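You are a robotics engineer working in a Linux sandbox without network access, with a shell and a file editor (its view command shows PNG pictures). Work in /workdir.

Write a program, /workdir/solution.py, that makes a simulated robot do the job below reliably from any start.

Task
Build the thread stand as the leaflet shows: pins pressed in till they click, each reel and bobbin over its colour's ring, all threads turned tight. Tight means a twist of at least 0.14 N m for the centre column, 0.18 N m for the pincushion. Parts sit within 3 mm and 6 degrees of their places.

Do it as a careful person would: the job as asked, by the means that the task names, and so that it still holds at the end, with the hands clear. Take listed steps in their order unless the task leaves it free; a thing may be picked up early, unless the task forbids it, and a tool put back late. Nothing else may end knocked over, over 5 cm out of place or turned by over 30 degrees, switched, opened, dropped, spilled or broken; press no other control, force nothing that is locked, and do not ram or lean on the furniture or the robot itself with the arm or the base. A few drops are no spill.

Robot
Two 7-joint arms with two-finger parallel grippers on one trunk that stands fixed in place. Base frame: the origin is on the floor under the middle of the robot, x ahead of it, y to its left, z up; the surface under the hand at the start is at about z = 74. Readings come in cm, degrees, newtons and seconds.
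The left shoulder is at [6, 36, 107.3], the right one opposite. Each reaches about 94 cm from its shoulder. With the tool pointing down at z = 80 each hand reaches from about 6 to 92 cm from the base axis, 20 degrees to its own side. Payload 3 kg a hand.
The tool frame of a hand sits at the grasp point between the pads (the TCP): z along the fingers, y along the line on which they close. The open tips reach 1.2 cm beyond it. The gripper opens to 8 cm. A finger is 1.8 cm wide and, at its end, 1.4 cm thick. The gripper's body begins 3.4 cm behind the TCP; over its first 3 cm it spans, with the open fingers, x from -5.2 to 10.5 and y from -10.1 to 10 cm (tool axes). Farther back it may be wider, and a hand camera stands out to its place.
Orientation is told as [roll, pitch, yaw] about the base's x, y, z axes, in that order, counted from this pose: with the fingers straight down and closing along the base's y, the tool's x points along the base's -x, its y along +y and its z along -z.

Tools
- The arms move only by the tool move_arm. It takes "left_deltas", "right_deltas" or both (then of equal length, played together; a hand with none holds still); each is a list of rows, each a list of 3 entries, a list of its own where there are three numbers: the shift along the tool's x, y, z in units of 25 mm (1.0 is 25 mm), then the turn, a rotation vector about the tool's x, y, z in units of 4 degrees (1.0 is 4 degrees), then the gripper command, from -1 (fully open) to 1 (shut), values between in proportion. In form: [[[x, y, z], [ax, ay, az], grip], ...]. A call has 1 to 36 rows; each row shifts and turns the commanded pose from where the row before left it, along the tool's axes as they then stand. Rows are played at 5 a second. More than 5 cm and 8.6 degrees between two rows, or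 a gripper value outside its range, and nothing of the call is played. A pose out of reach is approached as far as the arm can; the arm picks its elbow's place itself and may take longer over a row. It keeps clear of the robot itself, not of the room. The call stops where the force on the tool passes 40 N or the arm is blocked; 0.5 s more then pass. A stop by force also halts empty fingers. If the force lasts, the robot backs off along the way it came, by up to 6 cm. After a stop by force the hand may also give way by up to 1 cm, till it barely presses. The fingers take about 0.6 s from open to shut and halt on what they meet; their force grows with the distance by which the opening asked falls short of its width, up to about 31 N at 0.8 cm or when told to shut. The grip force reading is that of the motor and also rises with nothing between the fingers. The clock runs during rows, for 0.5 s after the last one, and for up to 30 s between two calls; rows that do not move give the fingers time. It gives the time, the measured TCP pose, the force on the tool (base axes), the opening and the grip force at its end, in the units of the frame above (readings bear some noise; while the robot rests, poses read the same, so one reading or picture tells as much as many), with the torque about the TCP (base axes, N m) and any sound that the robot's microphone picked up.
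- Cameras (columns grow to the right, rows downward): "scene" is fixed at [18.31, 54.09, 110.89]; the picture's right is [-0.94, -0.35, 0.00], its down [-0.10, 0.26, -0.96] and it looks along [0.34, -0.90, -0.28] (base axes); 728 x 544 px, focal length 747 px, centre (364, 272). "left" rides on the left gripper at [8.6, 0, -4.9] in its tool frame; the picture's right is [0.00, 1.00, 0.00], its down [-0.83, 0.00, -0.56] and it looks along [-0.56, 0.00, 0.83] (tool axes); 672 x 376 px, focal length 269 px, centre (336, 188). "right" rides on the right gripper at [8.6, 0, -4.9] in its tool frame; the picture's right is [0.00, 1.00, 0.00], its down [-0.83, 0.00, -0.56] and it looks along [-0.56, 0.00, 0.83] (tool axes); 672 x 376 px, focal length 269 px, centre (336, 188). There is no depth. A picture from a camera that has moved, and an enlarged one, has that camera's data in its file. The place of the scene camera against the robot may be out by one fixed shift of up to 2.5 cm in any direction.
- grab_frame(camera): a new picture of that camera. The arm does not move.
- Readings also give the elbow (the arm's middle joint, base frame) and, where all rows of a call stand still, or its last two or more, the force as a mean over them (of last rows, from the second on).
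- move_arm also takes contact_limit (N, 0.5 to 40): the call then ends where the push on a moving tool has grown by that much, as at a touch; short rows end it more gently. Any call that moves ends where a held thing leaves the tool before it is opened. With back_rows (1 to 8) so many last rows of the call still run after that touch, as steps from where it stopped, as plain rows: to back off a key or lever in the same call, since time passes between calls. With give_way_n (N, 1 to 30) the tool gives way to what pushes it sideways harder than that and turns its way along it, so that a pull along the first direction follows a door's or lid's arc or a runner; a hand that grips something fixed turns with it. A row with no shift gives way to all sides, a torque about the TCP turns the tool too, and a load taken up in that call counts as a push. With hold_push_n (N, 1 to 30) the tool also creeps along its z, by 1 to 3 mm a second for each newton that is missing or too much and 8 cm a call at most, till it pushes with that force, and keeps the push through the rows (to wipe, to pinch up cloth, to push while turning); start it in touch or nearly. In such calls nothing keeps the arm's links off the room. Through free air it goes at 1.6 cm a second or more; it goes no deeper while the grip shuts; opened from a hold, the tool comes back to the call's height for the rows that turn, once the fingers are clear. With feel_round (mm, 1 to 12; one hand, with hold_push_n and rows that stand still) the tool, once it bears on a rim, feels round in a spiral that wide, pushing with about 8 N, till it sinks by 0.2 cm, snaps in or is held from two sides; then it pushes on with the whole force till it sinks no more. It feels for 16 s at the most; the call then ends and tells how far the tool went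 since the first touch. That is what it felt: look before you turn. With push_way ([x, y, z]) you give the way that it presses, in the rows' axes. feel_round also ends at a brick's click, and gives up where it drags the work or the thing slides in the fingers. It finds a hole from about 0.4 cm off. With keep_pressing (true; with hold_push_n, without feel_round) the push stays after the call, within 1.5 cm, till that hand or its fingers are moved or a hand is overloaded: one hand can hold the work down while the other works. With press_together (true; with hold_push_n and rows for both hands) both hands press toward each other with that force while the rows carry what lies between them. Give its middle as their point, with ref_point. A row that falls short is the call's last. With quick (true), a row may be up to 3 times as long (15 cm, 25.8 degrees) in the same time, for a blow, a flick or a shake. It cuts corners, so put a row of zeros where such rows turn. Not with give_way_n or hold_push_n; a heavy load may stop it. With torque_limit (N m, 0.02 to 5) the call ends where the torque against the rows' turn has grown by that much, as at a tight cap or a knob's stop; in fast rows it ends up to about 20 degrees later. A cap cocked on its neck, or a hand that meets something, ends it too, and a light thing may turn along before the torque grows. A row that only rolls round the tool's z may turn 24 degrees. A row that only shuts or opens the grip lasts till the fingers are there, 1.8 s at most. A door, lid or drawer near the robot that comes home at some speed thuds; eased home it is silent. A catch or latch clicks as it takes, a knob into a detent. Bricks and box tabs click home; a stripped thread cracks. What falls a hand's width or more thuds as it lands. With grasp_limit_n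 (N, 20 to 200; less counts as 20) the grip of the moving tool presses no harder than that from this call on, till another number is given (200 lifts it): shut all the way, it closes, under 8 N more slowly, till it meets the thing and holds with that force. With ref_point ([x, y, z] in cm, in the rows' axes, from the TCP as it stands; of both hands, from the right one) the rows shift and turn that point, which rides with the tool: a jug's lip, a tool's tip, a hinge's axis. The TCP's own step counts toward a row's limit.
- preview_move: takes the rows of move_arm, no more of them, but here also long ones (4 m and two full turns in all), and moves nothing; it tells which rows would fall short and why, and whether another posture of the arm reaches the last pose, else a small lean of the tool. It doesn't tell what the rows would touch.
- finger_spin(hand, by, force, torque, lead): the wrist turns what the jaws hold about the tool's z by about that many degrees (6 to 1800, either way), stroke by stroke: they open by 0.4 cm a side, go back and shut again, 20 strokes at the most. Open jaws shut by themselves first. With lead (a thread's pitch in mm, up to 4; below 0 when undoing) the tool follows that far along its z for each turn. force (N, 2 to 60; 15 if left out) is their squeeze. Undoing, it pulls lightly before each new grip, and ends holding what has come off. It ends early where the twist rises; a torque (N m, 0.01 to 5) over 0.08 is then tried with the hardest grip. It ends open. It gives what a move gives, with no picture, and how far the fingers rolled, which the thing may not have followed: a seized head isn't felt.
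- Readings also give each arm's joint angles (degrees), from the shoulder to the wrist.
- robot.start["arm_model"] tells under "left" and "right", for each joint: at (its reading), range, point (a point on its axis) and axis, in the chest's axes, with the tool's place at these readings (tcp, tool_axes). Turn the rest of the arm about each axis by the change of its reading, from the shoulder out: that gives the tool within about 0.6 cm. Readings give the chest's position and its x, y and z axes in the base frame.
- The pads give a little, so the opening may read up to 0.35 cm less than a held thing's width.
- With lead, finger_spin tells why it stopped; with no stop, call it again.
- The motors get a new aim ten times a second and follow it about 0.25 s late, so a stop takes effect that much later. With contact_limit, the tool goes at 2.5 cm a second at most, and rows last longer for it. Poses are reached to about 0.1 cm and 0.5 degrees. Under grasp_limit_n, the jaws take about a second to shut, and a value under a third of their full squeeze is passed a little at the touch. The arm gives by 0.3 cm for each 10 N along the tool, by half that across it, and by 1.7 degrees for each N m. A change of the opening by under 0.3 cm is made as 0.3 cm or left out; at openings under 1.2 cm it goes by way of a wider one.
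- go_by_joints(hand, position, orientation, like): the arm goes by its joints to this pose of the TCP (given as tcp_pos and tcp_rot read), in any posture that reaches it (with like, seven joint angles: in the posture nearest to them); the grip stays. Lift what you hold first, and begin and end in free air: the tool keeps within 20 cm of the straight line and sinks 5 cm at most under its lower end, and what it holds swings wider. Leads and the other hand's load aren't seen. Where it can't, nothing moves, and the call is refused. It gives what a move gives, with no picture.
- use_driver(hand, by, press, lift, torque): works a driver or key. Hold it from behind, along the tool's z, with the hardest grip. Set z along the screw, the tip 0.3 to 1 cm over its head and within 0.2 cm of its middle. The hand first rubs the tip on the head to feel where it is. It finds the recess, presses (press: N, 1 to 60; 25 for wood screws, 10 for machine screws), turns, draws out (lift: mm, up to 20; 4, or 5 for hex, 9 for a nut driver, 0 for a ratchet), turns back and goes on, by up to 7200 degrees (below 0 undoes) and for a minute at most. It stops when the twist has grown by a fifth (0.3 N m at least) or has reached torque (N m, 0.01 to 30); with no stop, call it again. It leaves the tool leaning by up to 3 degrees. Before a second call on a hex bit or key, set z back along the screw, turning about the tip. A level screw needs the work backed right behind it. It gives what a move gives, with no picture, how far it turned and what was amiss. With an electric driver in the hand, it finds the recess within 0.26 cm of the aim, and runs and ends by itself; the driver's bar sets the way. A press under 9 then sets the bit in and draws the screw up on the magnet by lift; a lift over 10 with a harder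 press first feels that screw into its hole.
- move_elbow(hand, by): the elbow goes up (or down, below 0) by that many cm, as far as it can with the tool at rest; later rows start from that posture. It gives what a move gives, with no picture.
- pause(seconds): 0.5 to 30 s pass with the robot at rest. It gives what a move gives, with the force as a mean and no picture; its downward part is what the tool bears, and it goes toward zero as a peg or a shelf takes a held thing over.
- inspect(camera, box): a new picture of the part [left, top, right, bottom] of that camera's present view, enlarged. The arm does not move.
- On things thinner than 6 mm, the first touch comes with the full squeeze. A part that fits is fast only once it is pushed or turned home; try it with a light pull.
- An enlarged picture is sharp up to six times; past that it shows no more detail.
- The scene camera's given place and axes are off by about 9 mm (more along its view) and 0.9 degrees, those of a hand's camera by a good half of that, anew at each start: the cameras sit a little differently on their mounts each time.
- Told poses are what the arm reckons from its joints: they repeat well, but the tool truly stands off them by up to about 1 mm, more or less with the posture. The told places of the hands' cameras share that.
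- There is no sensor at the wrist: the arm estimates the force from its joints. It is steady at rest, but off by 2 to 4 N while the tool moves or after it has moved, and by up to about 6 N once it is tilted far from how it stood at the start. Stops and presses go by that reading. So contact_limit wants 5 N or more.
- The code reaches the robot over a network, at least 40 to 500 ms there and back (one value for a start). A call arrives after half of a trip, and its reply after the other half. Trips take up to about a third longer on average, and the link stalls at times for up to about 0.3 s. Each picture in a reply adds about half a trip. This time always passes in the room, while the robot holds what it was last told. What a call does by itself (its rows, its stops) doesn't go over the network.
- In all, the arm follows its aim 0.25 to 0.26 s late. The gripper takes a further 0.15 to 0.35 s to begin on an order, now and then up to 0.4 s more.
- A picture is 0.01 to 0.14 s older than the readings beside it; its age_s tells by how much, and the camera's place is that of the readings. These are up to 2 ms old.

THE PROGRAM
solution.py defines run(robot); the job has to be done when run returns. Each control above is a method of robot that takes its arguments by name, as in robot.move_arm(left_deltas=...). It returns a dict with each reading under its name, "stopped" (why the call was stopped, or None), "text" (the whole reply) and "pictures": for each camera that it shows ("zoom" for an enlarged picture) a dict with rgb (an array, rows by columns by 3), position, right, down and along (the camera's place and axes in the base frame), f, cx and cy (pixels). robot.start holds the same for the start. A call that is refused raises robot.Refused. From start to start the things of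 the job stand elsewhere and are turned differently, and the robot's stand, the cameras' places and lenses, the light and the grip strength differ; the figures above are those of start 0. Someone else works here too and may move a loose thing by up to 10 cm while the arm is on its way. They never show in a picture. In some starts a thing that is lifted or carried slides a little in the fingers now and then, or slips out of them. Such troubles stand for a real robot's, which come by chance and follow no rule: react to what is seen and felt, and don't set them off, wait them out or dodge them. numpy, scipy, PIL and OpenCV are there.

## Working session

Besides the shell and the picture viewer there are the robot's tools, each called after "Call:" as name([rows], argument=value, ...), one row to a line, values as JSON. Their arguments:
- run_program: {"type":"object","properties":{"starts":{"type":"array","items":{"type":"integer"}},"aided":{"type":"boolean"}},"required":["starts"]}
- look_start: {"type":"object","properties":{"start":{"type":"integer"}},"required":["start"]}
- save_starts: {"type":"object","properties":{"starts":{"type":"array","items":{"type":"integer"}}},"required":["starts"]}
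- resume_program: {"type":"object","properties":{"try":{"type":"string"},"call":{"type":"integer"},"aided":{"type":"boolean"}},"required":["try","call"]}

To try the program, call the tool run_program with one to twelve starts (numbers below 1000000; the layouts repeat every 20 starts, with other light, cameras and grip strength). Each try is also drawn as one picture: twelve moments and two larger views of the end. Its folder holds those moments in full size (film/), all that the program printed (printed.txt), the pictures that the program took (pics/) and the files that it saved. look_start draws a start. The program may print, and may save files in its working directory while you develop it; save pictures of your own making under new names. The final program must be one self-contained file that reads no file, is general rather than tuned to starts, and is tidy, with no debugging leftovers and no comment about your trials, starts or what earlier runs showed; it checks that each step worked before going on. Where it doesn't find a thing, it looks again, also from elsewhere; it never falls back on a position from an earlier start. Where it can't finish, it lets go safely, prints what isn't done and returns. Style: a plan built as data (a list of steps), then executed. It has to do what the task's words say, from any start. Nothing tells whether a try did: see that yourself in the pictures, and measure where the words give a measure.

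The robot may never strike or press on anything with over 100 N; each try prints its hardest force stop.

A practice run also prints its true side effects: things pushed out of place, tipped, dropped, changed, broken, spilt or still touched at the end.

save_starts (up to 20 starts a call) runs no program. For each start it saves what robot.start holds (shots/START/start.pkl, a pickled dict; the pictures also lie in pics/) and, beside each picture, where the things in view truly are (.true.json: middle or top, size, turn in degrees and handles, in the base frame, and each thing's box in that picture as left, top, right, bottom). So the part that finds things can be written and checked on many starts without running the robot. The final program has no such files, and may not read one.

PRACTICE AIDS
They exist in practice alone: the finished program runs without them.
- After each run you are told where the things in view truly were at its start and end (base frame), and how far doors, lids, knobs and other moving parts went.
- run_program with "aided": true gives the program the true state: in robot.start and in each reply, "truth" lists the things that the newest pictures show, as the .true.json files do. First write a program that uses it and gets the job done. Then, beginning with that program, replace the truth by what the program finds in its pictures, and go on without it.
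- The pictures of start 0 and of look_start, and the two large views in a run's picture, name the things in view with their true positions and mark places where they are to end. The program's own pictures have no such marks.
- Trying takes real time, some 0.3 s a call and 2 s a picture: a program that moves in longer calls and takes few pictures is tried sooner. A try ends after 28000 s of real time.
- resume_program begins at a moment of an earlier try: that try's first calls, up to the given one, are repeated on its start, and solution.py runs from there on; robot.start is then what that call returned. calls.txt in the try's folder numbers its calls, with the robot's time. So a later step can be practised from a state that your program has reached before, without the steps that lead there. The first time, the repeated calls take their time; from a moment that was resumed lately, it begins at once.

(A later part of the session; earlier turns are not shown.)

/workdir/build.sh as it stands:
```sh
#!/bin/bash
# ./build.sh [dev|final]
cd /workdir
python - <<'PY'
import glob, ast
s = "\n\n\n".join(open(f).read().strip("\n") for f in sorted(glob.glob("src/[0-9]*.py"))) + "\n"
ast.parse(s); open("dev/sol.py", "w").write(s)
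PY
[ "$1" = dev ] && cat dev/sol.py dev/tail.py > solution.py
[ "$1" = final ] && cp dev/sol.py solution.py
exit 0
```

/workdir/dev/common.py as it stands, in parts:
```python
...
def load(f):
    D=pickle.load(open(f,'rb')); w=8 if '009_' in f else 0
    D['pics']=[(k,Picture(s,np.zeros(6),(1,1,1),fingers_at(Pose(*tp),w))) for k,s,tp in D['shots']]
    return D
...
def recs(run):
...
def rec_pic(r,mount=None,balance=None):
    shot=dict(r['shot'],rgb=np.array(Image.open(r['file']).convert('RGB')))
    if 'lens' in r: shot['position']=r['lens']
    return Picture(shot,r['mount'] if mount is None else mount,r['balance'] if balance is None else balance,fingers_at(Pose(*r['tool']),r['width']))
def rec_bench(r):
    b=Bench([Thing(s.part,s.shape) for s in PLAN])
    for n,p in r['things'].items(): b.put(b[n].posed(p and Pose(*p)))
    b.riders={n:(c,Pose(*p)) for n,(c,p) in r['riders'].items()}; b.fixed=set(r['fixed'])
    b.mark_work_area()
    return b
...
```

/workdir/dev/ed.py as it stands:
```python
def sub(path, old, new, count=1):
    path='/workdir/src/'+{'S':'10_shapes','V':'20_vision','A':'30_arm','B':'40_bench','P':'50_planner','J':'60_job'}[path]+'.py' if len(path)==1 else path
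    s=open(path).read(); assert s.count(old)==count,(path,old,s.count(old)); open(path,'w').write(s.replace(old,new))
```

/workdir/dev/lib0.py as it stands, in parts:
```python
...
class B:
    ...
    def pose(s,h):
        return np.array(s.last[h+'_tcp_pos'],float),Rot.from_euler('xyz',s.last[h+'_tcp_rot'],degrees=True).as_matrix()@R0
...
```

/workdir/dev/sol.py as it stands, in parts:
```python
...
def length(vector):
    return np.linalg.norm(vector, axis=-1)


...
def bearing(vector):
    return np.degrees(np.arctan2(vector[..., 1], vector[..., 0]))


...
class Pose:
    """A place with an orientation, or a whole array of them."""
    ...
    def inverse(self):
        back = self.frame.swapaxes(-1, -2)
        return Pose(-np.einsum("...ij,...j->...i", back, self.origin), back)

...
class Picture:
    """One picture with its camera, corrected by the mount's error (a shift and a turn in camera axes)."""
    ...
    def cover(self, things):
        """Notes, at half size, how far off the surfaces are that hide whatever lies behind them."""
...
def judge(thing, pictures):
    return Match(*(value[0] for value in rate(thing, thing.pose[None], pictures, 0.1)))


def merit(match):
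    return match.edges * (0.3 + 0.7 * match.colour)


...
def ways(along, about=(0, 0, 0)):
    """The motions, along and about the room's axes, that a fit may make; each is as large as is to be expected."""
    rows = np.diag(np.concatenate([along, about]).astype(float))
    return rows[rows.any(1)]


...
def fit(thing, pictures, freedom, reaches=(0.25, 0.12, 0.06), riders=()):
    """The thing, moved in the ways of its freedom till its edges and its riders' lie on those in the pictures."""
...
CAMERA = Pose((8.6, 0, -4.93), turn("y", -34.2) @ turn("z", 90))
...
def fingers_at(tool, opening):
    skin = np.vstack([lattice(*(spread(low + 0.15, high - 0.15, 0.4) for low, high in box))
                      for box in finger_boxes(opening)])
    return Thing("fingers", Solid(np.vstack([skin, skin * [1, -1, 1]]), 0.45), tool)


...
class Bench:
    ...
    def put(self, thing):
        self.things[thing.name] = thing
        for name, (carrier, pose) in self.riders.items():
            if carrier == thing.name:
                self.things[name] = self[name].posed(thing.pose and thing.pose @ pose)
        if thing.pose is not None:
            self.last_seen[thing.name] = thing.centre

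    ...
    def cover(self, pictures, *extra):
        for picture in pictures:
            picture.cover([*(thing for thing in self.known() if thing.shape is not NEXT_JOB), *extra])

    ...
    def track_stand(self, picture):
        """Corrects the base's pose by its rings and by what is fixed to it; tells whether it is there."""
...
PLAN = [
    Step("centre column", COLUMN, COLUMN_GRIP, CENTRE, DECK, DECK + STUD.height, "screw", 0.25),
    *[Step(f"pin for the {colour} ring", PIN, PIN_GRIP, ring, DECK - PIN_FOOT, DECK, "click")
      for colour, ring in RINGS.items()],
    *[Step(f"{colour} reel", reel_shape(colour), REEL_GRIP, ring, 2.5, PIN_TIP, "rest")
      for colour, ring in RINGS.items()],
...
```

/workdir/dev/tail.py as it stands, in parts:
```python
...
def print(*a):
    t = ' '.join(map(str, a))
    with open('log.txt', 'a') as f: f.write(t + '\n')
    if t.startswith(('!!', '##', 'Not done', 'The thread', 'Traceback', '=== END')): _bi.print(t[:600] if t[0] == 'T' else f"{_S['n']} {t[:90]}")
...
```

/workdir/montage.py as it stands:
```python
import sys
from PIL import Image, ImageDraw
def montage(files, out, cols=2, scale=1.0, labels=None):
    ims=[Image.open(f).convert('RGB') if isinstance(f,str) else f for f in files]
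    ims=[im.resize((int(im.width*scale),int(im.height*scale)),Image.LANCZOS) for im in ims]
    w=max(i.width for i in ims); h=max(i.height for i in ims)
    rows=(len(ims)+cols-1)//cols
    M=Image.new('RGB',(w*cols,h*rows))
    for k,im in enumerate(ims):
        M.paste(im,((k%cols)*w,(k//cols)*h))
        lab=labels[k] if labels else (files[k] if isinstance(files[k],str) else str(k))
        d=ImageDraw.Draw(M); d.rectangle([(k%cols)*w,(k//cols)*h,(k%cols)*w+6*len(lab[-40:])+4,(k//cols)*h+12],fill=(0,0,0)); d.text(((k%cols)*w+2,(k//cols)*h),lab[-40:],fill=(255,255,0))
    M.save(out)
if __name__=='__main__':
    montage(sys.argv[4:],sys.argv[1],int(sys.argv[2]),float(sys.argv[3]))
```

Call:
run_program(starts=[110,111,112,113,114,115])

```text
start 110: the program ran to its end; ended at 1097 s after 316 calls; force stops 0; side effects: none; picture: runs/046_start110/film.png
truly, at the start (base frame, cm): stand base middle [56.0, -21.5, 75.8], turned -90.0 degrees; red reel middle [45.5, -3.8, 76.1], turned -34.0 degrees; red bobbin middle [40.7, 12.6, 74.6], turned 10.0 degrees; yellow reel middle [42.4, -19.5, 76.1], turned 69.0 degrees; yellow bobbin middle [67.2, -15.1, 74.6], turned 165.0 degrees; blue reel middle [54.8, 6.2, 76.1], turned -95.0 degrees; blue bobbin middle [55.0, 11.6, 74.6], turned 177.0 degrees; green reel middle [66.4, -28.8, 76.1], turned -179.0 degrees; green bobbin middle [50.7, -47.0, 74.6], turned -104.0 degrees; thimble middle [70.3, -23.8, 75.1], turned 74.0 degrees; button dish middle [62.3, -40.7, 74.9], turned -52.0 degrees; reel pin middle [59.5, 8.5, 78.4], turned 90.0 degrees; reel pin middle [59.5, 3.5, 78.4], turned 90.0 degrees; reel pin middle [59.5, -1.5, 78.4], turned 90.0 degrees; reel pin middle [59.5, -6.5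, 78.4], turned 90.0 degrees; centre column middle [41.2, -32.1, 75.6], turned -12.0 degrees
truly, at the end (base frame, cm): stand base middle [56.0, -21.5, 75.8], turned -90.0 degrees; red reel middle [52.4, -15.2, 78.6], turned -34.0 degrees; red bobbin middle [52.4, -15.2, 81.3], turned 10.0 degrees; yellow reel middle [59.6, -15.2, 78.6], turned 79.0 degrees; yellow bobbin middle [59.6, -15.2, 81.3], turned -139.0 degrees; blue reel middle [59.6, -27.6, 78.6], turned -95.0 degrees; blue bobbin middle [59.6, -27.7, 81.3], turned -180.0 degrees; green reel middle [52.4, -27.6, 78.6], turned 151.0 degrees; green bobbin middle [52.4, -27.6, 81.3], turned -125.0 degrees; thimble middle [51.3, -21.5, 77.3], turned 43.0 degrees; button dish middle [56.0, -21.4, 85.6], turned -52.0 degrees; reel pin middle [52.4, -15.3, 79.0], turned 91.0 degrees; reel pin middle [59.6, -27.7, 79.0], turned 91.0 degrees; reel pin middle [52.4, -27.7, 79.0], turned 89.0 degrees; centre column middle [56.0, -21.5, 81.3], turned -48.0 degrees; pincushion middle [56.0, -21.5, 87.7], turned 111.0 degrees
The thread stand is built.

start 111: the program ran to its end; ended at 1879 s after 573 calls; force stops 0; side effects: none; picture: runs/046_start111/film.png
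truly, at the start (base frame, cm): stand base middle [63.4, -35.0, 75.8], turned -113.0 degrees; red reel middle [47.7, -4.5, 76.1], turned -76.0 degrees; red bobbin middle [73.3, -54.8, 74.6], turned -4.0 degrees; yellow reel middle [39.3, 0.6, 76.1], turned -51.0 degrees; yellow bobbin middle [53.0, -2.4, 74.6], turned -139.0 degrees; blue reel middle [55.3, 4.9, 76.1], turned 152.0 degrees; blue bobbin middle [65.5, -13.6, 74.6], turned 120.0 degrees; green reel middle [50.2, -38.0, 76.1], turned 92.0 degrees; green bobbin middle [39.4, -25.7, 74.6], turned -145.0 degrees; thimble middle [43.0, -42.7, 75.1], turned -155.0 degrees; button dish middle [57.1, -57.6, 74.9], turned -175.0 degrees; reel pin middle [59.5, -1.5, 78.4], turned 90.0 degrees; reel pin middle [59.5, -6.5, 78.4], turned 90.0 degrees; reel pin middle [59.5, -11.5, 78.4], turned 90.0 degrees; reel pin middle [59.5, -16.5, 78.4], turned 90.0 degrees; centre column middle [47.9, -22.6, 75.6], turned -119.0 degrees
truly, at the end (base frame, cm): stand base middle [63.4, -35.0, 75.8], turned -113.0 degrees; red reel middle [62.6, -28.0, 78.6], turned -80.0 degrees; red bobbin middle [62.6, -27.9, 81.3], turned 10.0 degrees; yellow reel middle [69.0, -30.8, 78.6], turned -53.0 degrees; yellow bobbin middle [69.1, -30.8, 81.3], turned -142.0 degrees; blue reel middle [64.2, -42.2, 78.6], turned 119.0 degrees; blue bobbin middle [64.4, -42.2, 81.3], turned 87.0 degrees; green reel middle [57.6, -39.3, 78.6], turned 60.0 degrees; green bobbin middle [57.6, -39.4, 81.3], turned -148.0 degrees; thimble middle [59.1, -33.2, 77.3], turned -103.0 degrees; button dish middle [57.1, -57.6, 74.9], turned -175.0 degrees; reel pin middle [62.5, -27.9, 79.0], turned 87.0 degrees; reel pin middle [69.1, -30.7,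 79.0], turned 88.0 degrees; reel pin middle [64.3, -42.2, 79.0], turned 86.0 degrees; reel pin middle [57.6, -39.3, 79.0], turned 87.0 degrees; centre column middle [63.4, -35.0, 81.3], turned 143.0 degrees
the blue bobbin is no longer on its seat
the red reel is no longer on its seat
the red reel is nowhere in sight
the red reel is nowhere in sight
the red reel is nowhere in sight
the red reel is nowhere in sight
the red reel is nowhere in sight
the red reel is nowhere in sight
the red reel is nowhere in sight
the red reel is nowhere in sight
Not done: red reel, blue bobbin, button dish, pincushion

start 112: the program ran to its end; ended at 1195 s after 352 calls; force stops 1, the hardest at 40 N; side effects: none; picture: runs/046_start112/film.png
truly, at the start (base frame, cm): stand base middle [67.0, -35.6, 75.8], turned -179.0 degrees; red reel middle [49.1, -11.7, 76.1], turned -117.0 degrees; red bobbin middle [58.4, -58.9, 74.6], turned 87.0 degrees; yellow reel middle [57.8, 0.1, 76.1], turned -77.0 degrees; yellow bobbin middle [74.5, -7.1, 74.6], turned -131.0 degrees; blue reel middle [69.4, -20.9, 76.1], turned 82.0 degrees; blue bobbin middle [52.3, -28.0, 74.6], turned 69.0 degrees; green reel middle [72.3, 5.2, 76.1], turned 66.0 degrees; green bobbin middle [53.4, -19.7, 74.6], turned 166.0 degrees; thimble middle [57.1, -51.7, 75.1], turned 167.0 degrees; button dish middle [71.9, -57.2, 74.9], turned -177.0 degrees; reel pin middle [64.5, -1.5, 78.4], turned 90.0 degrees; reel pin middle [64.5, -6.5, 78.4], turned 90.0 degrees; reel pin middle [64.5, -11.5, 78.4], turned 90.0 degrees; reel pin middle [64.5, -16.5, 78.4], turned 90.0 degrees; centre column middle [47.7, -56.7, 75.6], turned 55.0 degrees
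truly, at the end (base frame, cm): stand base middle [67.0, -35.6, 75.8], turned -179.0 degrees; red reel middle [73.2, -31.9, 78.6], turned -116.0 degrees; red bobbin middle [73.2, -31.9, 81.3], turned 94.0 degrees; yellow reel middle [73.3, -39.2, 78.6], turned -77.0 degrees; yellow bobbin middle [73.3, -39.1, 81.3], turned -105.0 degrees; blue reel middle [60.9, -39.2, 78.6], turned 82.0 degrees; blue bobbin middle [60.9, -39.3, 81.3], turned 119.0 degrees; green reel middle [60.8, -32.1, 78.6], turned 46.0 degrees; green bobbin middle [60.8, -32.1, 81.3], turned 142.0 degrees; thimble middle [67.0, -30.8, 77.3], turned -67.0 degrees; button dish middle [67.0, -35.6, 85.6], turned 178.0 degrees; reel pin middle [73.2, -31.9, 79.0], turned 92.0 degrees; reel pin middle [73.3, -39.1, 79.0], turned 29.0 degrees; reel pin middle [60.9, -39.3, 79.0], turned 86.0 degrees; reel pin middle [60.8, -32.1, 79.0], turned 90.0 degrees; centre column middle [67.0, -35.6, 81.3], turned -116.0 degrees
the pin for the green ring slipped out of the fingers
the yellow bobbin slipped out of the fingers
The thread stand is built.

start 113: the program ran to its end; ended at 1150 s after 343 calls; force stops 0; side effects: none; picture: runs/046_start113/film.png
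truly, at the start (base frame, cm): stand base middle [61.0, -26.5, 75.8], turned -90.0 degrees; red reel middle [48.5, -17.6, 76.1], turned 157.0 degrees; red bobbin middle [74.4, -12.6, 74.6], turned 106.0 degrees; yellow reel middle [47.2, -1.4, 76.1], turned -69.0 degrees; yellow bobbin middle [58.1, -11.5, 74.6], turned 153.0 degrees; blue reel middle [51.0, 6.9, 76.1], turned -131.0 degrees; blue bobbin middle [48.1, -32.0, 74.6], turned -84.0 degrees; green reel middle [74.9, -6.8, 76.1], turned -65.0 degrees; green bobbin middle [69.8, -13.3, 74.6], turned 43.0 degrees; thimble middle [58.3, -53.3, 75.1], turned 92.0 degrees; button dish middle [64.6, -44.4, 74.9], turned 69.0 degrees; reel pin middle [64.5, 3.5, 78.4], turned 90.0 degrees; reel pin middle [64.5, -1.5, 78.4], turned 90.0 degrees; reel pin middle [64.5, -6.5, 78.4], turned 90.0 degrees; reel pin middle [64.5, -11.5, 78.4], turned 90.0 degrees; centre column middle [51.1, -44.3, 75.6], turned -90.0 degrees
truly, at the end (base frame, cm): stand base middle [61.0, -26.5, 75.8], turned -90.0 degrees; red reel middle [57.4, -20.3, 78.6], turned 156.0 degrees; red bobbin middle [57.5, -20.3, 81.3], turned 105.0 degrees; yellow reel middle [64.6, -20.3, 78.6], turned -70.0 degrees; yellow bobbin middle [64.5, -20.3, 81.3], turned -138.0 degrees; blue reel middle [64.6, -32.7, 78.6], turned -132.0 degrees; blue bobbin middle [64.6, -32.7, 81.3], turned -90.0 degrees; green reel middle [57.4, -32.8, 78.6], turned 28.0 degrees; green bobbin middle [57.3, -32.7, 81.3], turned 51.0 degrees; thimble middle [56.3, -26.4, 77.3], turned 83.0 degrees; button dish middle [61.0, -26.5, 85.6], turned 79.0 degrees; reel pin middle [64.6, -20.3, 79.0], turned 89.0 degrees; reel pin middle [64.6, -32.7, 79.0], turned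 91.0 degrees; reel pin middle [57.4, -32.7, 79.0], turned 89.0 degrees; centre column middle [61.0, -26.5, 81.3], turned 94.0 degrees; pincushion middle [61.0, -26.5, 87.7], turned 72.0 degrees
not in the expected place: green reel
The thread stand is built.

start 114: the program ran to its end; ended at 1205 s after 329 calls; force stops 0; side effects: none; picture: runs/046_start114/film.png
truly, at the start (base frame, cm): stand base middle [68.3, -27.1, 75.8], turned -104.0 degrees; red reel middle [84.4, -27.8, 76.1], turned 159.0 degrees; red bobbin middle [86.7, -14.0, 74.6], turned 121.0 degrees; yellow reel middle [69.4, -0.1, 76.1], turned -161.0 degrees; yellow bobbin middle [71.2, -41.9, 74.6], turned -1.0 degrees; blue reel middle [80.6, -20.9, 76.1], turned 177.0 degrees; blue bobbin middle [61.0, 2.5, 74.6], turned 45.0 degrees; green reel middle [79.1, 5.9, 76.1], turned -106.0 degrees; green bobbin middle [55.7, -11.1, 74.6], turned 127.0 degrees; thimble middle [54.0, -19.0, 75.1], turned 138.0 degrees; button dish middle [71.2, -50.9, 74.9], turned -94.0 degrees; reel pin middle [74.5, 3.5, 78.4], turned 90.0 degrees; reel pin middle [74.5, -1.5, 78.4], turned 90.0 degrees; reel pin middle [74.5, -6.5, 78.4], turned 90.0 degrees; reel pin middle [74.5, -11.5, 78.4], turned 90.0 degrees; centre column middle [84.0, -36.7, 75.6], turned 51.0 degrees
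truly, at the end (base frame, cm): stand base middle [68.2, -27.1, 75.8], turned -104.0 degrees; red reel middle [66.3, -20.1, 78.6], turned 126.0 degrees; red bobbin middle [66.2, -20.2, 81.3], turned 7.0 degrees; yellow reel middle [73.2, -21.9, 78.6], turned -165.0 degrees; blue reel middle [70.3, -34.0, 78.6], turned 162.0 degrees; blue bobbin middle [70.2, -33.9, 81.3], turned 42.0 degrees; green reel middle [63.3, -32.2, 78.6], turned -51.0 degrees; green bobbin middle [63.2, -32.2, 81.3], turned 122.0 degrees; thimble middle [63.7, -25.8, 77.3], turned 177.0 degrees; button dish middle [68.2, -27.1, 85.6], turned -98.0 degrees; reel pin middle [66.3, -20.2, 79.0], turned 84.0 degrees; reel pin middle [73.3, -21.9, 79.0], turned 86.0 degrees; reel pin middle [70.2, -34.0, 79.0], turned 95.0 degrees; reel pin middle [63.2, -32.2, 79.0], turned 97.0 degrees; centre column middle [68.2, -27.1, 81.3], turned -99.0 degrees; pincushion middle [68.2, -27.1, 87.7], turned 149.0 degrees
the centre column lies otherwise than the grip was planned for
the yellow bobbin slipped out of the fingers
The thread stand is built.

start 115: the program ran to its end; ended at 1135 s after 305 calls; force stops 0; side effects: none; picture: runs/046_start115/film.png
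truly, at the start (base frame, cm): stand base middle [58.7, -29.3, 75.8], turned 174.0 degrees; red reel middle [48.4, -12.1, 76.1], turned -85.0 degrees; red bobbin middle [44.2, -25.0, 74.6], turned 48.0 degrees; yellow reel middle [47.9, -3.1, 76.1], turned 114.0 degrees; yellow bobbin middle [42.1, -6.7, 74.6], turned -173.0 degrees; blue reel middle [68.6, -16.7, 76.1], turned 123.0 degrees; blue bobbin middle [42.8, -12.8, 74.6], turned -99.0 degrees; green reel middle [65.9, -3.2, 76.1], turned 27.0 degrees; green bobbin middle [56.2, -51.9, 74.6], turned -108.0 degrees; thimble middle [62.9, -40.6, 75.1], turned 22.0 degrees; button dish middle [69.7, -53.0, 74.9], turned 81.0 degrees; reel pin middle [59.5, -1.5, 78.4], turned 90.0 degrees; reel pin middle [59.5, -6.5, 78.4], turned 90.0 degrees; reel pin middle [59.5, -11.5, 78.4], turned 90.0 degrees; reel pin middle [59.5, -16.5, 78.4], turned 90.0 degrees; centre column middle [43.6, -39.7, 75.6], turned 102.0 degrees
truly, at the end (base frame, cm): stand base middle [58.7, -29.3, 75.8], turned 174.0 degrees; red reel middle [65.3, -26.3, 78.6], turned -81.0 degrees; red bobbin middle [65.1, -26.3, 81.3], turned 72.0 degrees; yellow reel middle [64.6, -33.5, 78.6], turned 119.0 degrees; yellow bobbin middle [64.5, -33.5, 81.3], turned -165.0 degrees; blue reel middle [52.2, -32.3, 78.6], turned 146.0 degrees; blue bobbin middle [52.2, -32.2, 81.3], turned -94.0 degrees; green reel middle [52.9, -25.1, 78.6], turned 32.0 degrees; green bobbin middle [52.9, -25.1, 81.3], turned -106.0 degrees; thimble middle [59.1, -24.6, 77.3], turned -163.0 degrees; button dish middle [58.7, -29.3, 85.6], turned 78.0 degrees; reel pin middle [65.2, -26.3, 79.0], turned 93.0 degrees; reel pin middle [64.5, -33.5, 79.0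], turned 86.0 degrees; reel pin middle [52.2, -32.2, 79.0], turned 146.0 degrees; reel pin middle [52.9, -25.1, 79.0], turned 75.0 degrees; centre column middle [58.7, -29.3, 81.3], turned -66.0 degrees
The thread stand is built.
```

```bash
cd /workdir && ls runs/046_start111 && head -5 runs/046_start111/calls.txt | cut -c1-250; grep -n -i "inspect" runs/046_start111/calls.txt | cut -c1-140 | sed -n 30,50p; grep -n -i -E "stop|force" runs/046_start112/calls.txt | cut -c1-260 | head -20
```

```text
calls.txt
film
film.png
pics
printed.txt
solution.py
1 1.6 s move_arm
2 7.6 s move_arm
3 10.0 s move_arm
4 10.1 s grab_frame
5 14.3 s move_arm
254:254 802.4 s inspect
256:256 811.1 s inspect
258:258 815.1 s inspect
260:260 819.0 s inspect
271:271 863.0 s inspect
273:273 867.6 s inspect
284:284 903.9 s inspect
286:286 908.5 s inspect
321:321 1026.8 s inspect
323:323 1031.3 s inspect
428:428 1388.5 s inspect
430:430 1393.0 s inspect
468:468 1518.7 s inspect
470:470 1523.2 s inspect
```

```bash
cd /workdir && ls runs/046_start111/pics | grep zoom.png | tr '\n' ' '; cat runs/046_start111/printed.txt | head -3; cat runs/046_start111/pics/$(ls runs/046_start111/pics | grep zoom.json | tail -1)
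```

```text
026_zoom.png 028_zoom.png 031_zoom.png 037_zoom.png 039_zoom.png 042_zoom.png 057_zoom.png 071_zoom.png 087_zoom.png 106_zoom.png 123_zoom.png 142_zoom.png 160_zoom.png 166_zoom.png 175_zoom.png 184_zoom.png 191_zoom.png 197_zoom.png 206_zoom.png 213_zoom.png 222_zoom.png 228_zoom.png 237_zoom.png 243_zoom.png 252_zoom.png 259_zoom.png 266_zoom.png 274_zoom.png 282_zoom.png 288_zoom.png 291_zoom.png 293_zoom.png 295_zoom.png 307_zoom.png 309_zoom.png 320_zoom.png 323_zoom.png 360_zoom.png 362_zoom.png 472_zoom.png 474_zoom.png 514_zoom.png 516_zoom.png the blue bobbin is no longer on its seat
the red reel is no longer on its seat
the red reel is nowhere in sight
{"position": [58.33, -25.67, 97.58], "right": [0.6105, 0.792, 0.0005], "down": [0.7678, -0.592, 0.2452], "along": [0.1944, -0.1493, -0.9695], "f": 927.2, "cx": 339.4, "cy": 193.2, "age_s": 0.114}
```

```bash
cd /workdir && python - <<'E'
from PIL import Image
ims=[Image.open(f'runs/046_start111/pics/{n}_zoom.png').convert('RGB') for n in (291,293,295,307,309,320)]
G=Image.new('RGB',(672*3,376*2))
for k,i in enumerate(ims): G.paste(i.resize((672,376)),(672*(k%3),376*(k//3)))
G.save('pics/a.png')
E
```

```text
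(no output)
```

View /workdir/pics/a.png

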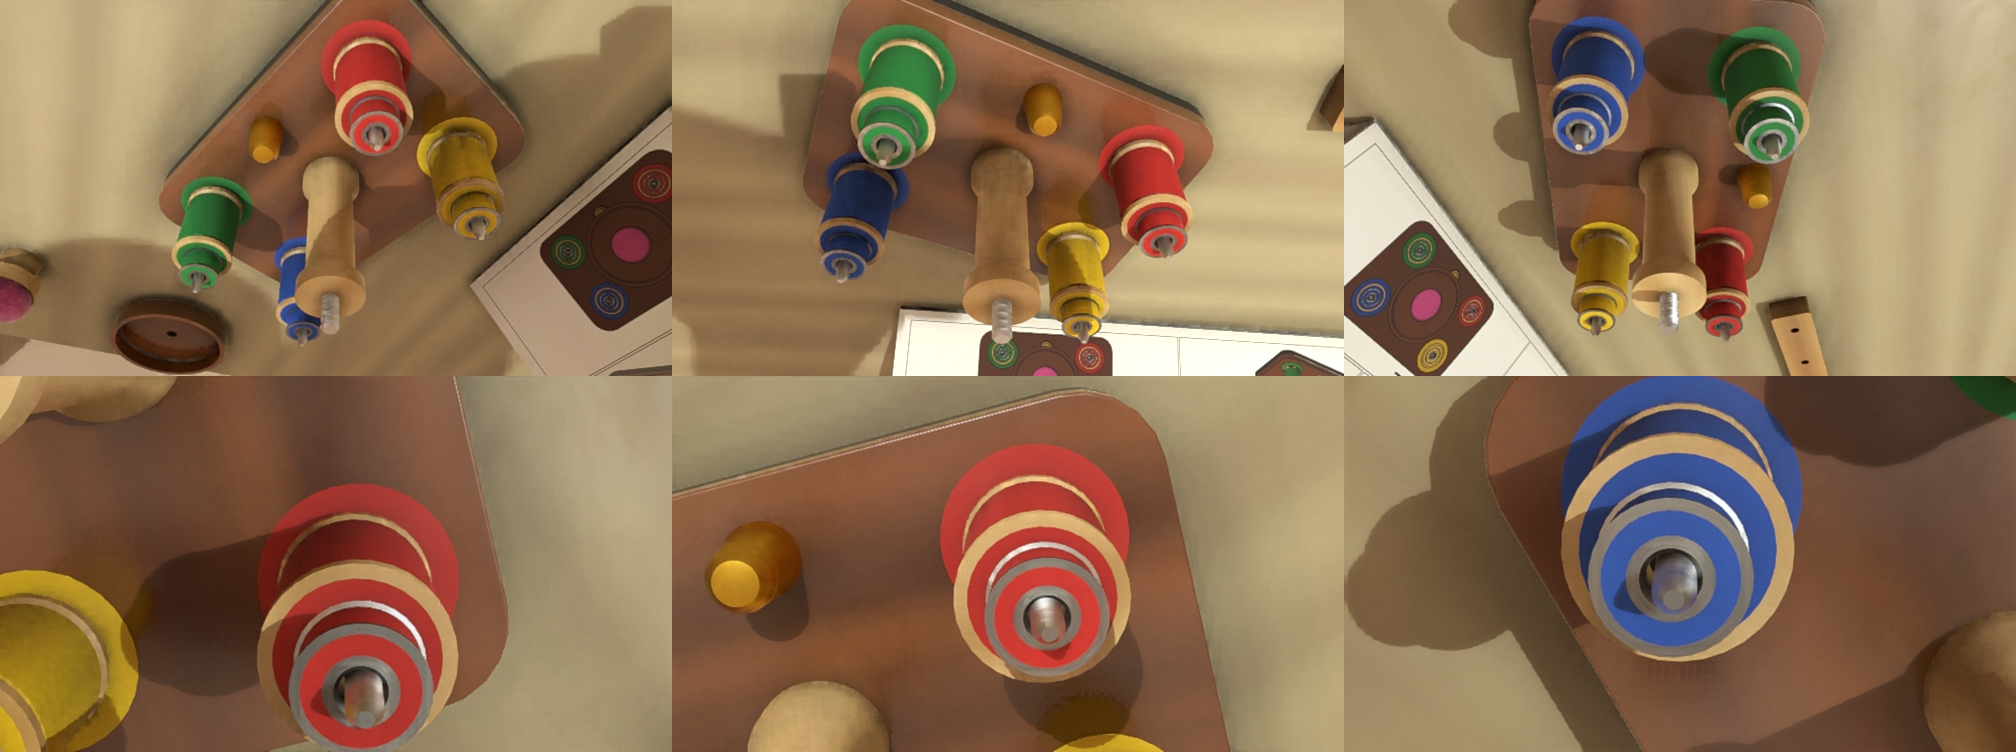

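```bash
cd /workdir && ./build.sh dev
```

```text
(no output)
```

Call:
run_program(starts=[111,112])

```text
start 111: the program ran to its end; ended at 1033 s after 302 calls; force stops 0; side effects: none; picture: runs/047_start111/film.png
truly, at the start (base frame, cm): stand base middle [63.4, -35.0, 75.8], turned -113.0 degrees; red reel middle [47.7, -4.5, 76.1], turned -76.0 degrees; red bobbin middle [73.3, -54.8, 74.6], turned -4.0 degrees; yellow reel middle [39.3, 0.6, 76.1], turned -51.0 degrees; yellow bobbin middle [53.0, -2.4, 74.6], turned -139.0 degrees; blue reel middle [55.3, 4.9, 76.1], turned 152.0 degrees; blue bobbin middle [65.5, -13.6, 74.6], turned 120.0 degrees; green reel middle [50.2, -38.0, 76.1], turned 92.0 degrees; green bobbin middle [39.4, -25.7, 74.6], turned -145.0 degrees; thimble middle [43.0, -42.7, 75.1], turned -155.0 degrees; button dish middle [57.1, -57.6, 74.9], turned -175.0 degrees; reel pin middle [59.5, -1.5, 78.4], turned 90.0 degrees; reel pin middle [59.5, -6.5, 78.4], turned 90.0 degrees; reel pin middle [59.5, -11.5, 78.4], turned 90.0 degrees; reel pin middle [59.5, -16.5, 78.4], turned 90.0 degrees; centre column middle [47.9, -22.6, 75.6], turned -119.0 degrees
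truly, at the end (base frame, cm): stand base middle [63.4, -35.0, 75.8], turned -113.0 degrees; red reel middle [62.4, -28.0, 78.6], turned -80.0 degrees; red bobbin middle [62.4, -27.9, 81.3], turned -1.0 degrees; yellow reel middle [69.0, -30.7, 78.6], turned -53.0 degrees; yellow bobbin middle [69.1, -30.8, 81.3], turned -142.0 degrees; blue reel middle [64.3, -42.3, 78.6], turned -161.0 degrees; blue bobbin middle [64.3, -42.2, 81.3], turned 87.0 degrees; green reel middle [57.6, -39.4, 78.6], turned 61.0 degrees; green bobbin middle [57.7, -39.4, 81.3], turned -148.0 degrees; thimble middle [59.0, -33.2, 77.3], turned -99.0 degrees; button dish middle [63.3, -35.1, 85.6], turned -179.0 degrees; reel pin middle [62.5, -27.9, 79.0], turned 87.0 degrees; reel pin middle [69.1, -30.7, 79.0], turned 89.0 degrees; reel pin middle [64.3, -42.2, 79.0], turned 86.0 degrees; reel pin middle [57.6, -39.4, 79.0], turned 95.0 degrees; centre column middle [63.4, -35.0, 81.3], turned 139.0 degrees
The thread stand is built.
302 === END calls 302 wall 830

start 112: the program ran to its end; ended at 1151 s after 330 calls; force stops 0; side effects: none; picture: runs/047_start112/film.png
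truly, at the start (base frame, cm): stand base middle [67.0, -35.6, 75.8], turned -179.0 degrees; red reel middle [49.1, -11.7, 76.1], turned -117.0 degrees; red bobbin middle [58.4, -58.9, 74.6], turned 87.0 degrees; yellow reel middle [57.8, 0.1, 76.1], turned -77.0 degrees; yellow bobbin middle [74.5, -7.1, 74.6], turned -131.0 degrees; blue reel middle [69.4, -20.9, 76.1], turned 82.0 degrees; blue bobbin middle [52.3, -28.0, 74.6], turned 69.0 degrees; green reel middle [72.3, 5.2, 76.1], turned 66.0 degrees; green bobbin middle [53.4, -19.7, 74.6], turned 166.0 degrees; thimble middle [57.1, -51.7, 75.1], turned 167.0 degrees; button dish middle [71.9, -57.2, 74.9], turned -177.0 degrees; reel pin middle [64.5, -1.5, 78.4], turned 90.0 degrees; reel pin middle [64.5, -6.5, 78.4], turned 90.0 degrees; reel pin middle [64.5, -11.5, 78.4], turned 90.0 degrees; reel pin middle [64.5, -16.5, 78.4], turned 90.0 degrees; centre column middle [47.7, -56.7, 75.6], turned 55.0 degrees
truly, at the end (base frame, cm): stand base middle [67.0, -35.6, 75.8], turned -179.0 degrees; red reel middle [73.2, -31.9, 78.6], turned -24.0 degrees; red bobbin middle [73.2, -31.8, 81.3], turned 91.0 degrees; yellow reel middle [73.3, -39.0, 78.6], turned -77.0 degrees; yellow bobbin middle [73.3, -39.1, 81.3], turned -130.0 degrees; blue reel middle [60.9, -39.2, 78.6], turned 82.0 degrees; blue bobbin middle [60.9, -39.3, 81.3], turned 119.0 degrees; green reel middle [60.8, -32.2, 78.6], turned -14.0 degrees; green bobbin middle [60.8, -32.1, 81.3], turned 145.0 degrees; thimble middle [66.9, -30.9, 77.3], turned -64.0 degrees; button dish middle [67.0, -35.6, 85.6], turned -161.0 degrees; reel pin middle [73.2, -31.9, 79.0], turned 93.0 degrees; reel pin middle [73.3, -39.1, 79.0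], turned 29.0 degrees; reel pin middle [60.9, -39.3, 79.0], turned 89.0 degrees; reel pin middle [60.8, -32.1, 79.0], turned 92.0 degrees; centre column middle [67.0, -35.6, 81.3], turned -116.0 degrees
133 !! not in the expected place: green reel
196 !! the red reel slipped out of the fingers
The thread stand is built.
330 === END calls 330 wall 891
```

```bash
cd /workdir && export OMP_NUM_THREADS=1 OPENBLAS_NUM_THREADS=1 && grep -E "calibrate_camera" runs/047_start111/log.txt; awk '/=== thimble/{f=1} /=== button/{f=0} f' runs/047_start111/log.txt | cut -c1-200; cat runs/046_start111/pics/{274,282,288}_zoom.json; echo; sed -n 236,262p runs/046_start111/calls.txt | tr '\n' ';'; ls runs/046_start111/pics | awk -F_ '$1>268 && $1<296' | grep png | tr '\n' ' '
```

```text
   calibrate_camera right [0.04 0.02 0.77 0.08 -0.01 0.29] [1.00 1.00 1.03] base [63.45 -34.91 73.99] -112.8 (10s)
   calibrate_camera left [0.27 0.39 0.04 0.11 0.09 0.05] [0.97 1.00 1.08] base [63.48 -34.96 73.99] -112.7 (10s)
=== thimble call 245 wall 574
   next_move thimble right cost 8.4 yaw 100 tilt 45 roll 0 direct 
  246 t780 r move_a22  [43.01 -42.70 80.34] [-0.2 45.1 99.7] F[1 -3 -1] w2.88 J[-13 14 16 153 -85 48 -19] 
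  247 picture pick/new
   refit thimble True [43.01 -42.52 74.00] ax[0.00 -0.00 1.00] [0.94 1.00 1.00] 
   track_stand True [63.33 -34.79 73.99] -112.4  
  248 t782 r move_a3  [42.97 -42.58 80.35] [-0.2 45.1 99.7] F[1 -3 -1] w2.88 J[-13 14 16 153 -85 48 -19] 
  249 t785 r move_a9 {'contact_limit': 10} [43.00 -42.60 76.49] [-0.2 45.0 99.7] F[2 -3 0] w2.88 J[-15 22 17 149 -91 50 -13] 
  250 t786 r move_a5  [42.98 -42.50 76.46] [-0.2 45.0 99.7] F[0 -3 -2] w2.88 J[-14 22 17 149 -91 50 -13] 
  251 t788 r move_a3  [42.97 -42.50 76.46] [-0.2 45.0 99.7] F[0 -2 -2] w1.55 J[-15 22 17 149 -91 50 -13] 
   pick thimble held [-1.72 0.00 1.76] ax[0.71 -0.00 -0.71] (7s)
  252 t794 r move_a28  [59.14 -33.13 82.53] [-0.4 45.1 146.9] F[2 0 -0] w1.55 J[-15 22 20 135 -116 35 -36] 
  253 picture line_up/engage
   measure_load [-1.74 -0.02 1.74] ax[0.71 -0.00 -0.71] [0.74 0.92 0.57] 
   track_stand True [63.32 -34.79 73.99] -112.7 [0.44 0.37] [0.54 0.56] [0.48 0.44] [0.28 0.26] 
  254 t798 r move_a7  [59.01 -33.08 80.62] [-0.4 45.1 146.9] F[2 -2 -1] w1.55 J[-16 26 22 134 -119 37 -34] 
  255 t799 r move_a5  [58.96 -33.01 80.52] [-0.4 45.1 146.9] F[1 1 -0] w1.55 J[-16 26 22 134 -119 37 -34] 
  256 t802 r move_a9 {'contact_limit': 7} [58.96 -33.02 79.13] [-0.4 45.1 146.9] F[0 1 -0] w1.55 J[-16 28 22 133 -121 38 -32] 
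   lower True above 0.48 lead 1.50 gap 0.50 foot [-0.01 0.01] load [-1.74 -0.02 1.74] 
  257 t803 r move_a3  [58.97 -33.02 79.14] [-0.4 45.1 146.9] F[1 1 -0] w2.85 J[-16 28 22 133 -121 38 -32] 
  258 t805 r move_a6  [58.92 -33.02 82.69] [-0.4 45.1 146.9] F[0 1 -1] w2.85 J[-16 22 22 135 -116 35 -36] 
  259 picture leave/rest
   track_stand True [63.33 -34.81 73.99] -112.7 [0.37 0.32] [0.50 0.52] [0.24 0.22] 
  260 t814 r move_a36  [60.14 -26.72 95.42] [0.2 -10.2 -69.0] F[2 -0 1] w2.85 J[-6 9 18 127 -18 44 94] 
  261 picture look_at/looks_round
  262 t818 r move_a16  [54.54 -35.01 95.45] [-0.1 -10.1 1.1] F[1 1 -1] w2.85 J[-13 -4 14 146 2 28 -1] 
  263 picture look_at/looks_round
  264 t822 r move_a16  [60.45 -43.23 95.47] [0.0 -10.0 70.8] F[0 2 -1] w2.85 J[-25 9 15 127 11 44 -88] 
  265 picture look_at/looks_round
{"position": [59.29, -35.7, 90.79], "right": [-0.924, 0.3822, 0.0062], "down": [0.3213, 0.7676, 0.5545], "along": [0.2073, 0.5144, -0.8321], "f": 783.4, "cx": 343.3, "cy": 113.7, "age_s": 0.126}{"position": [61.32, -34.52, 91.81], "right": [-0.5361, -0.8441, 0.006], "down": [-0.8297, 0.5255, -0.188], "along": [0.1556, -0.1058, -0.9821], "f": 612.3, "cx": 339.4, "cy": -52.3, "age_s": 0.122}{"position": [61.22, -34.39, 92.22], "right": [-0.536, -0.8442, 0.0056], "down": [-0.8297, 0.5256, -0.1881], "along": [0.1558, -0.1055, -0.9821], "f": 679.0, "cx": 336.0, "cy": -64.6, "age_s": 0.126}
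236 763.9 s move_arm;237 767.3 s move_arm;238 768.7 s move_arm;239 770.5 s move_arm;240 770.5 s inspect;241 777.3 s move_arm;242 777.4 s grab_frame;243 779.2 s move_arm;244 781.7 s move_arm;245 783.3 s move_arm;246 784.9 s move_arm;247 791.7 s move_arm;248 791.8 s inspect;249 794.8 s move_arm;250 796.6 s move_arm;251 799.0 s move_arm;252 800.6 s move_arm;253 802.3 s move_arm;254 802.4 s inspect;255 811.1 s move_arm;256 811.1 s inspect;257 815.0 s move_arm;258 815.1 s inspect;259 819.0 s move_arm;260 819.0 s inspect;261 822.8 s move_arm;262 827.6 s move_arm;274_zoom.png 276_right.png 282_zoom.png 288_zoom.png 291_zoom.png 293_zoom.png 295_zoom.png 
```

```bash
cd /workdir && export OMP_NUM_THREADS=1 OPENBLAS_NUM_THREADS=1 && cat > dev/t96.py <<'E'
from common import *
import json
np.set_printoptions(precision=2,suppress=True,linewidth=220)
def filepic(path,mount,balance,width):
    d=json.load(open(path+'.json')); shot=dict(d,rgb=np.array(Image.open(path+'.png').convert('RGB')))
    cam=Pose(d['position'],Rotation.from_matrix(np.column_stack([d['right'],d['down'],d['along']])).as_matrix())
    return Picture(shot,mount,balance,fingers_at(cam@CAMERA.inverse(),width))
def failed111():
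    r=recs('047_start111')[261]; b=rec_bench(r)
    P=lambda n: filepic(f'/workdir/runs/046_start111/pics/{n}_zoom',r['mount'],r['balance'],2.85)
    p=P(288); b.cover([p]); b.track_stand(p)
    pics=[P(n) for n in (291,293,295)]; b.cover(pics)
    return b,pics,P
if __name__=='__main__':
    b,pics,P=failed111(); print('base',b['base'].pose.origin,bearing(b['base'].pose.frame[:,0]))
    for step in PLAN[5:14]:
        part=b[step.part]; showing=[p for p in pics if judge(part,[p]).shown>0.5]
        seen=fit(part,showing,ways((0.05,0.05,0.3)),(0.3,0.15,0.06))
        print(step.part,len(showing),round(merit(judge(seen,showing)),2),seen.centre-part.centre,round(length(seen.centre-part.centre),2))
E
cd dev && python t96.py
```

```text
base [ 63.2  -34.83  73.99] -112.80229978405886
green reel 3 0.76 [ 0.11 -0.02  0.15] 0.19
blue reel 2 0.78 [ 0.12 -0.12  0.15] 0.23
yellow reel 3 0.74 [ 0.05 -0.13  0.1 ] 0.17
red reel 2 0.82 [ 0.25 -0.14  0.17] 0.33
green bobbin 3 0.76 [ 0.13 -0.06 -0.08] 0.16
blue bobbin 2 0.49 [ 0.15  0.01 -0.15] 0.21
yellow bobbin 3 0.74 [ 0.09 -0.15  0.06] 0.19
red bobbin 3 0.64 [ 0.09 -0.04  0.  ] 0.1
thimble 3 0.83 [ 0.21 -0.08  0.06] 0.23
```

```bash
cd /workdir && export OMP_NUM_THREADS=1 OPENBLAS_NUM_THREADS=1 && cat > dev/e.py <<'E'
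from ed import sub
sub('B','''    def track_stand(self, picture):''','''    def track_stand(self, *pictures):''')
sub('B','''        self.put(fit(base, [picture], ways((0.15''','''        self.put(fit(base, pictures, ways((0.15''')
sub('B','''np.array([judge(self[name], [picture]) for name in ["base"] + riders]).T''','''np.array([judge(self[name], pictures) for name in ["base"] + riders]).T''')
E
cd dev && python e.py && cd .. && ./build.sh && cat > dev/t97.py <<'E'
from t96 import *
def margins(b,pics,lat):
    out=[]
    for step in PLAN[5:14]:
        part=b[step.part]
        if part.pose is None: continue
        showing=[p for p in pics if judge(part,[p]).shown>0.5]
        if not showing: continue
        seen=fit(part,showing,ways((lat,lat,0.3)),(0.3,0.15,0.06))
        out.append((merit(judge(seen,showing)),length(seen.centre-part.centre),abs((seen.centre-part.centre)[2])))
    out=np.array(out); return np.array([out[:,0].min(),out[:,1].max(),out[:,2].max()])
def both(tag,b,pics):
    m0=margins(b,pics,0.05); p0=b['base'].pose.origin; ok=b.track_stand(*pics); b.cover(pics)
    print(tag,m0,'->',margins(b,pics,0.05),margins(b,pics,0.12),ok,b['base'].pose.origin-p0,flush=True)
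if sys.argv[1]=='0': both('failed111',*failed111()[:2])
for run in sorted(glob.glob('/workdir/runs/04[0-7]_*/recs.pkl'))[int(sys.argv[1])::2]:
    run=run.split('/')[-2]; RR=recs(run); ks=sorted(RR)
    for i,k in enumerate(ks[:-2]):
        trio=[RR[q] for q in ks[i:i+3]]
        if i and RR[ks[i-1]]['tag'].startswith(('leave','line_up')) and all(r['tag'].startswith('look_at') and r['shot']['f']>300 for r in trio) and 'thimble' in trio[0]['riders']:
            b=rec_bench(trio[0]); pics=[rec_pic(r) for r in trio]; b.cover(pics); both(f'{run} {k} {trio[0]["side"][0]}',b,pics)
E
cd dev && (python t97.py 0 > /tmp/a.out 2>&1 & python t97.py 1 > /tmp/b.out 2>&1; wait); head -1 /tmp/a.out; cat /tmp/a.out /tmp/b.out | python -c "
import sys,re,numpy as np
R=[[float(x) for g in re.findall(r'\[([^\]]*)\]',l) for x in g.split()] for l in sys.stdin if '->' in l]
R=np.array(R); print(len(R)); np.set_printoptions(precision=2,suppress=True,linewidth=200)
for q in (0,2,10,50,90,98,100): print(q,np.percentile(R,q,axis=0))"; grep -h False /tmp/a.out /tmp/b.out
```

```text
failed111 [0.49 0.33 0.17] -> [0.73 0.26 0.22] [0.73 0.26 0.22] True [ 0.18 -0.05  0.  ]
77
0 [ 0.49  0.09  0.05  0.54  0.09  0.05  0.56  0.1   0.05 -0.14 -0.09  0.  ]
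2 [ 0.56  0.1   0.06  0.58  0.1   0.06  0.59  0.11  0.06 -0.07 -0.05  0.  ]
10 [ 0.63  0.12  0.07  0.64  0.11  0.07  0.64  0.12  0.07 -0.04 -0.04  0.  ]
50 [ 0.69  0.17  0.1   0.7   0.14  0.1   0.7   0.16  0.11 -0.01  0.    0.  ]
90 [0.76 0.24 0.18 0.76 0.2  0.19 0.76 0.25 0.2  0.04 0.04 0.  ]
98 [0.78 0.27 0.2  0.78 0.24 0.21 0.79 0.29 0.22 0.1  0.06 0.  ]
100 [0.8  0.33 0.21 0.8  0.26 0.22 0.8  0.33 0.23 0.18 0.09 0.  ]
```

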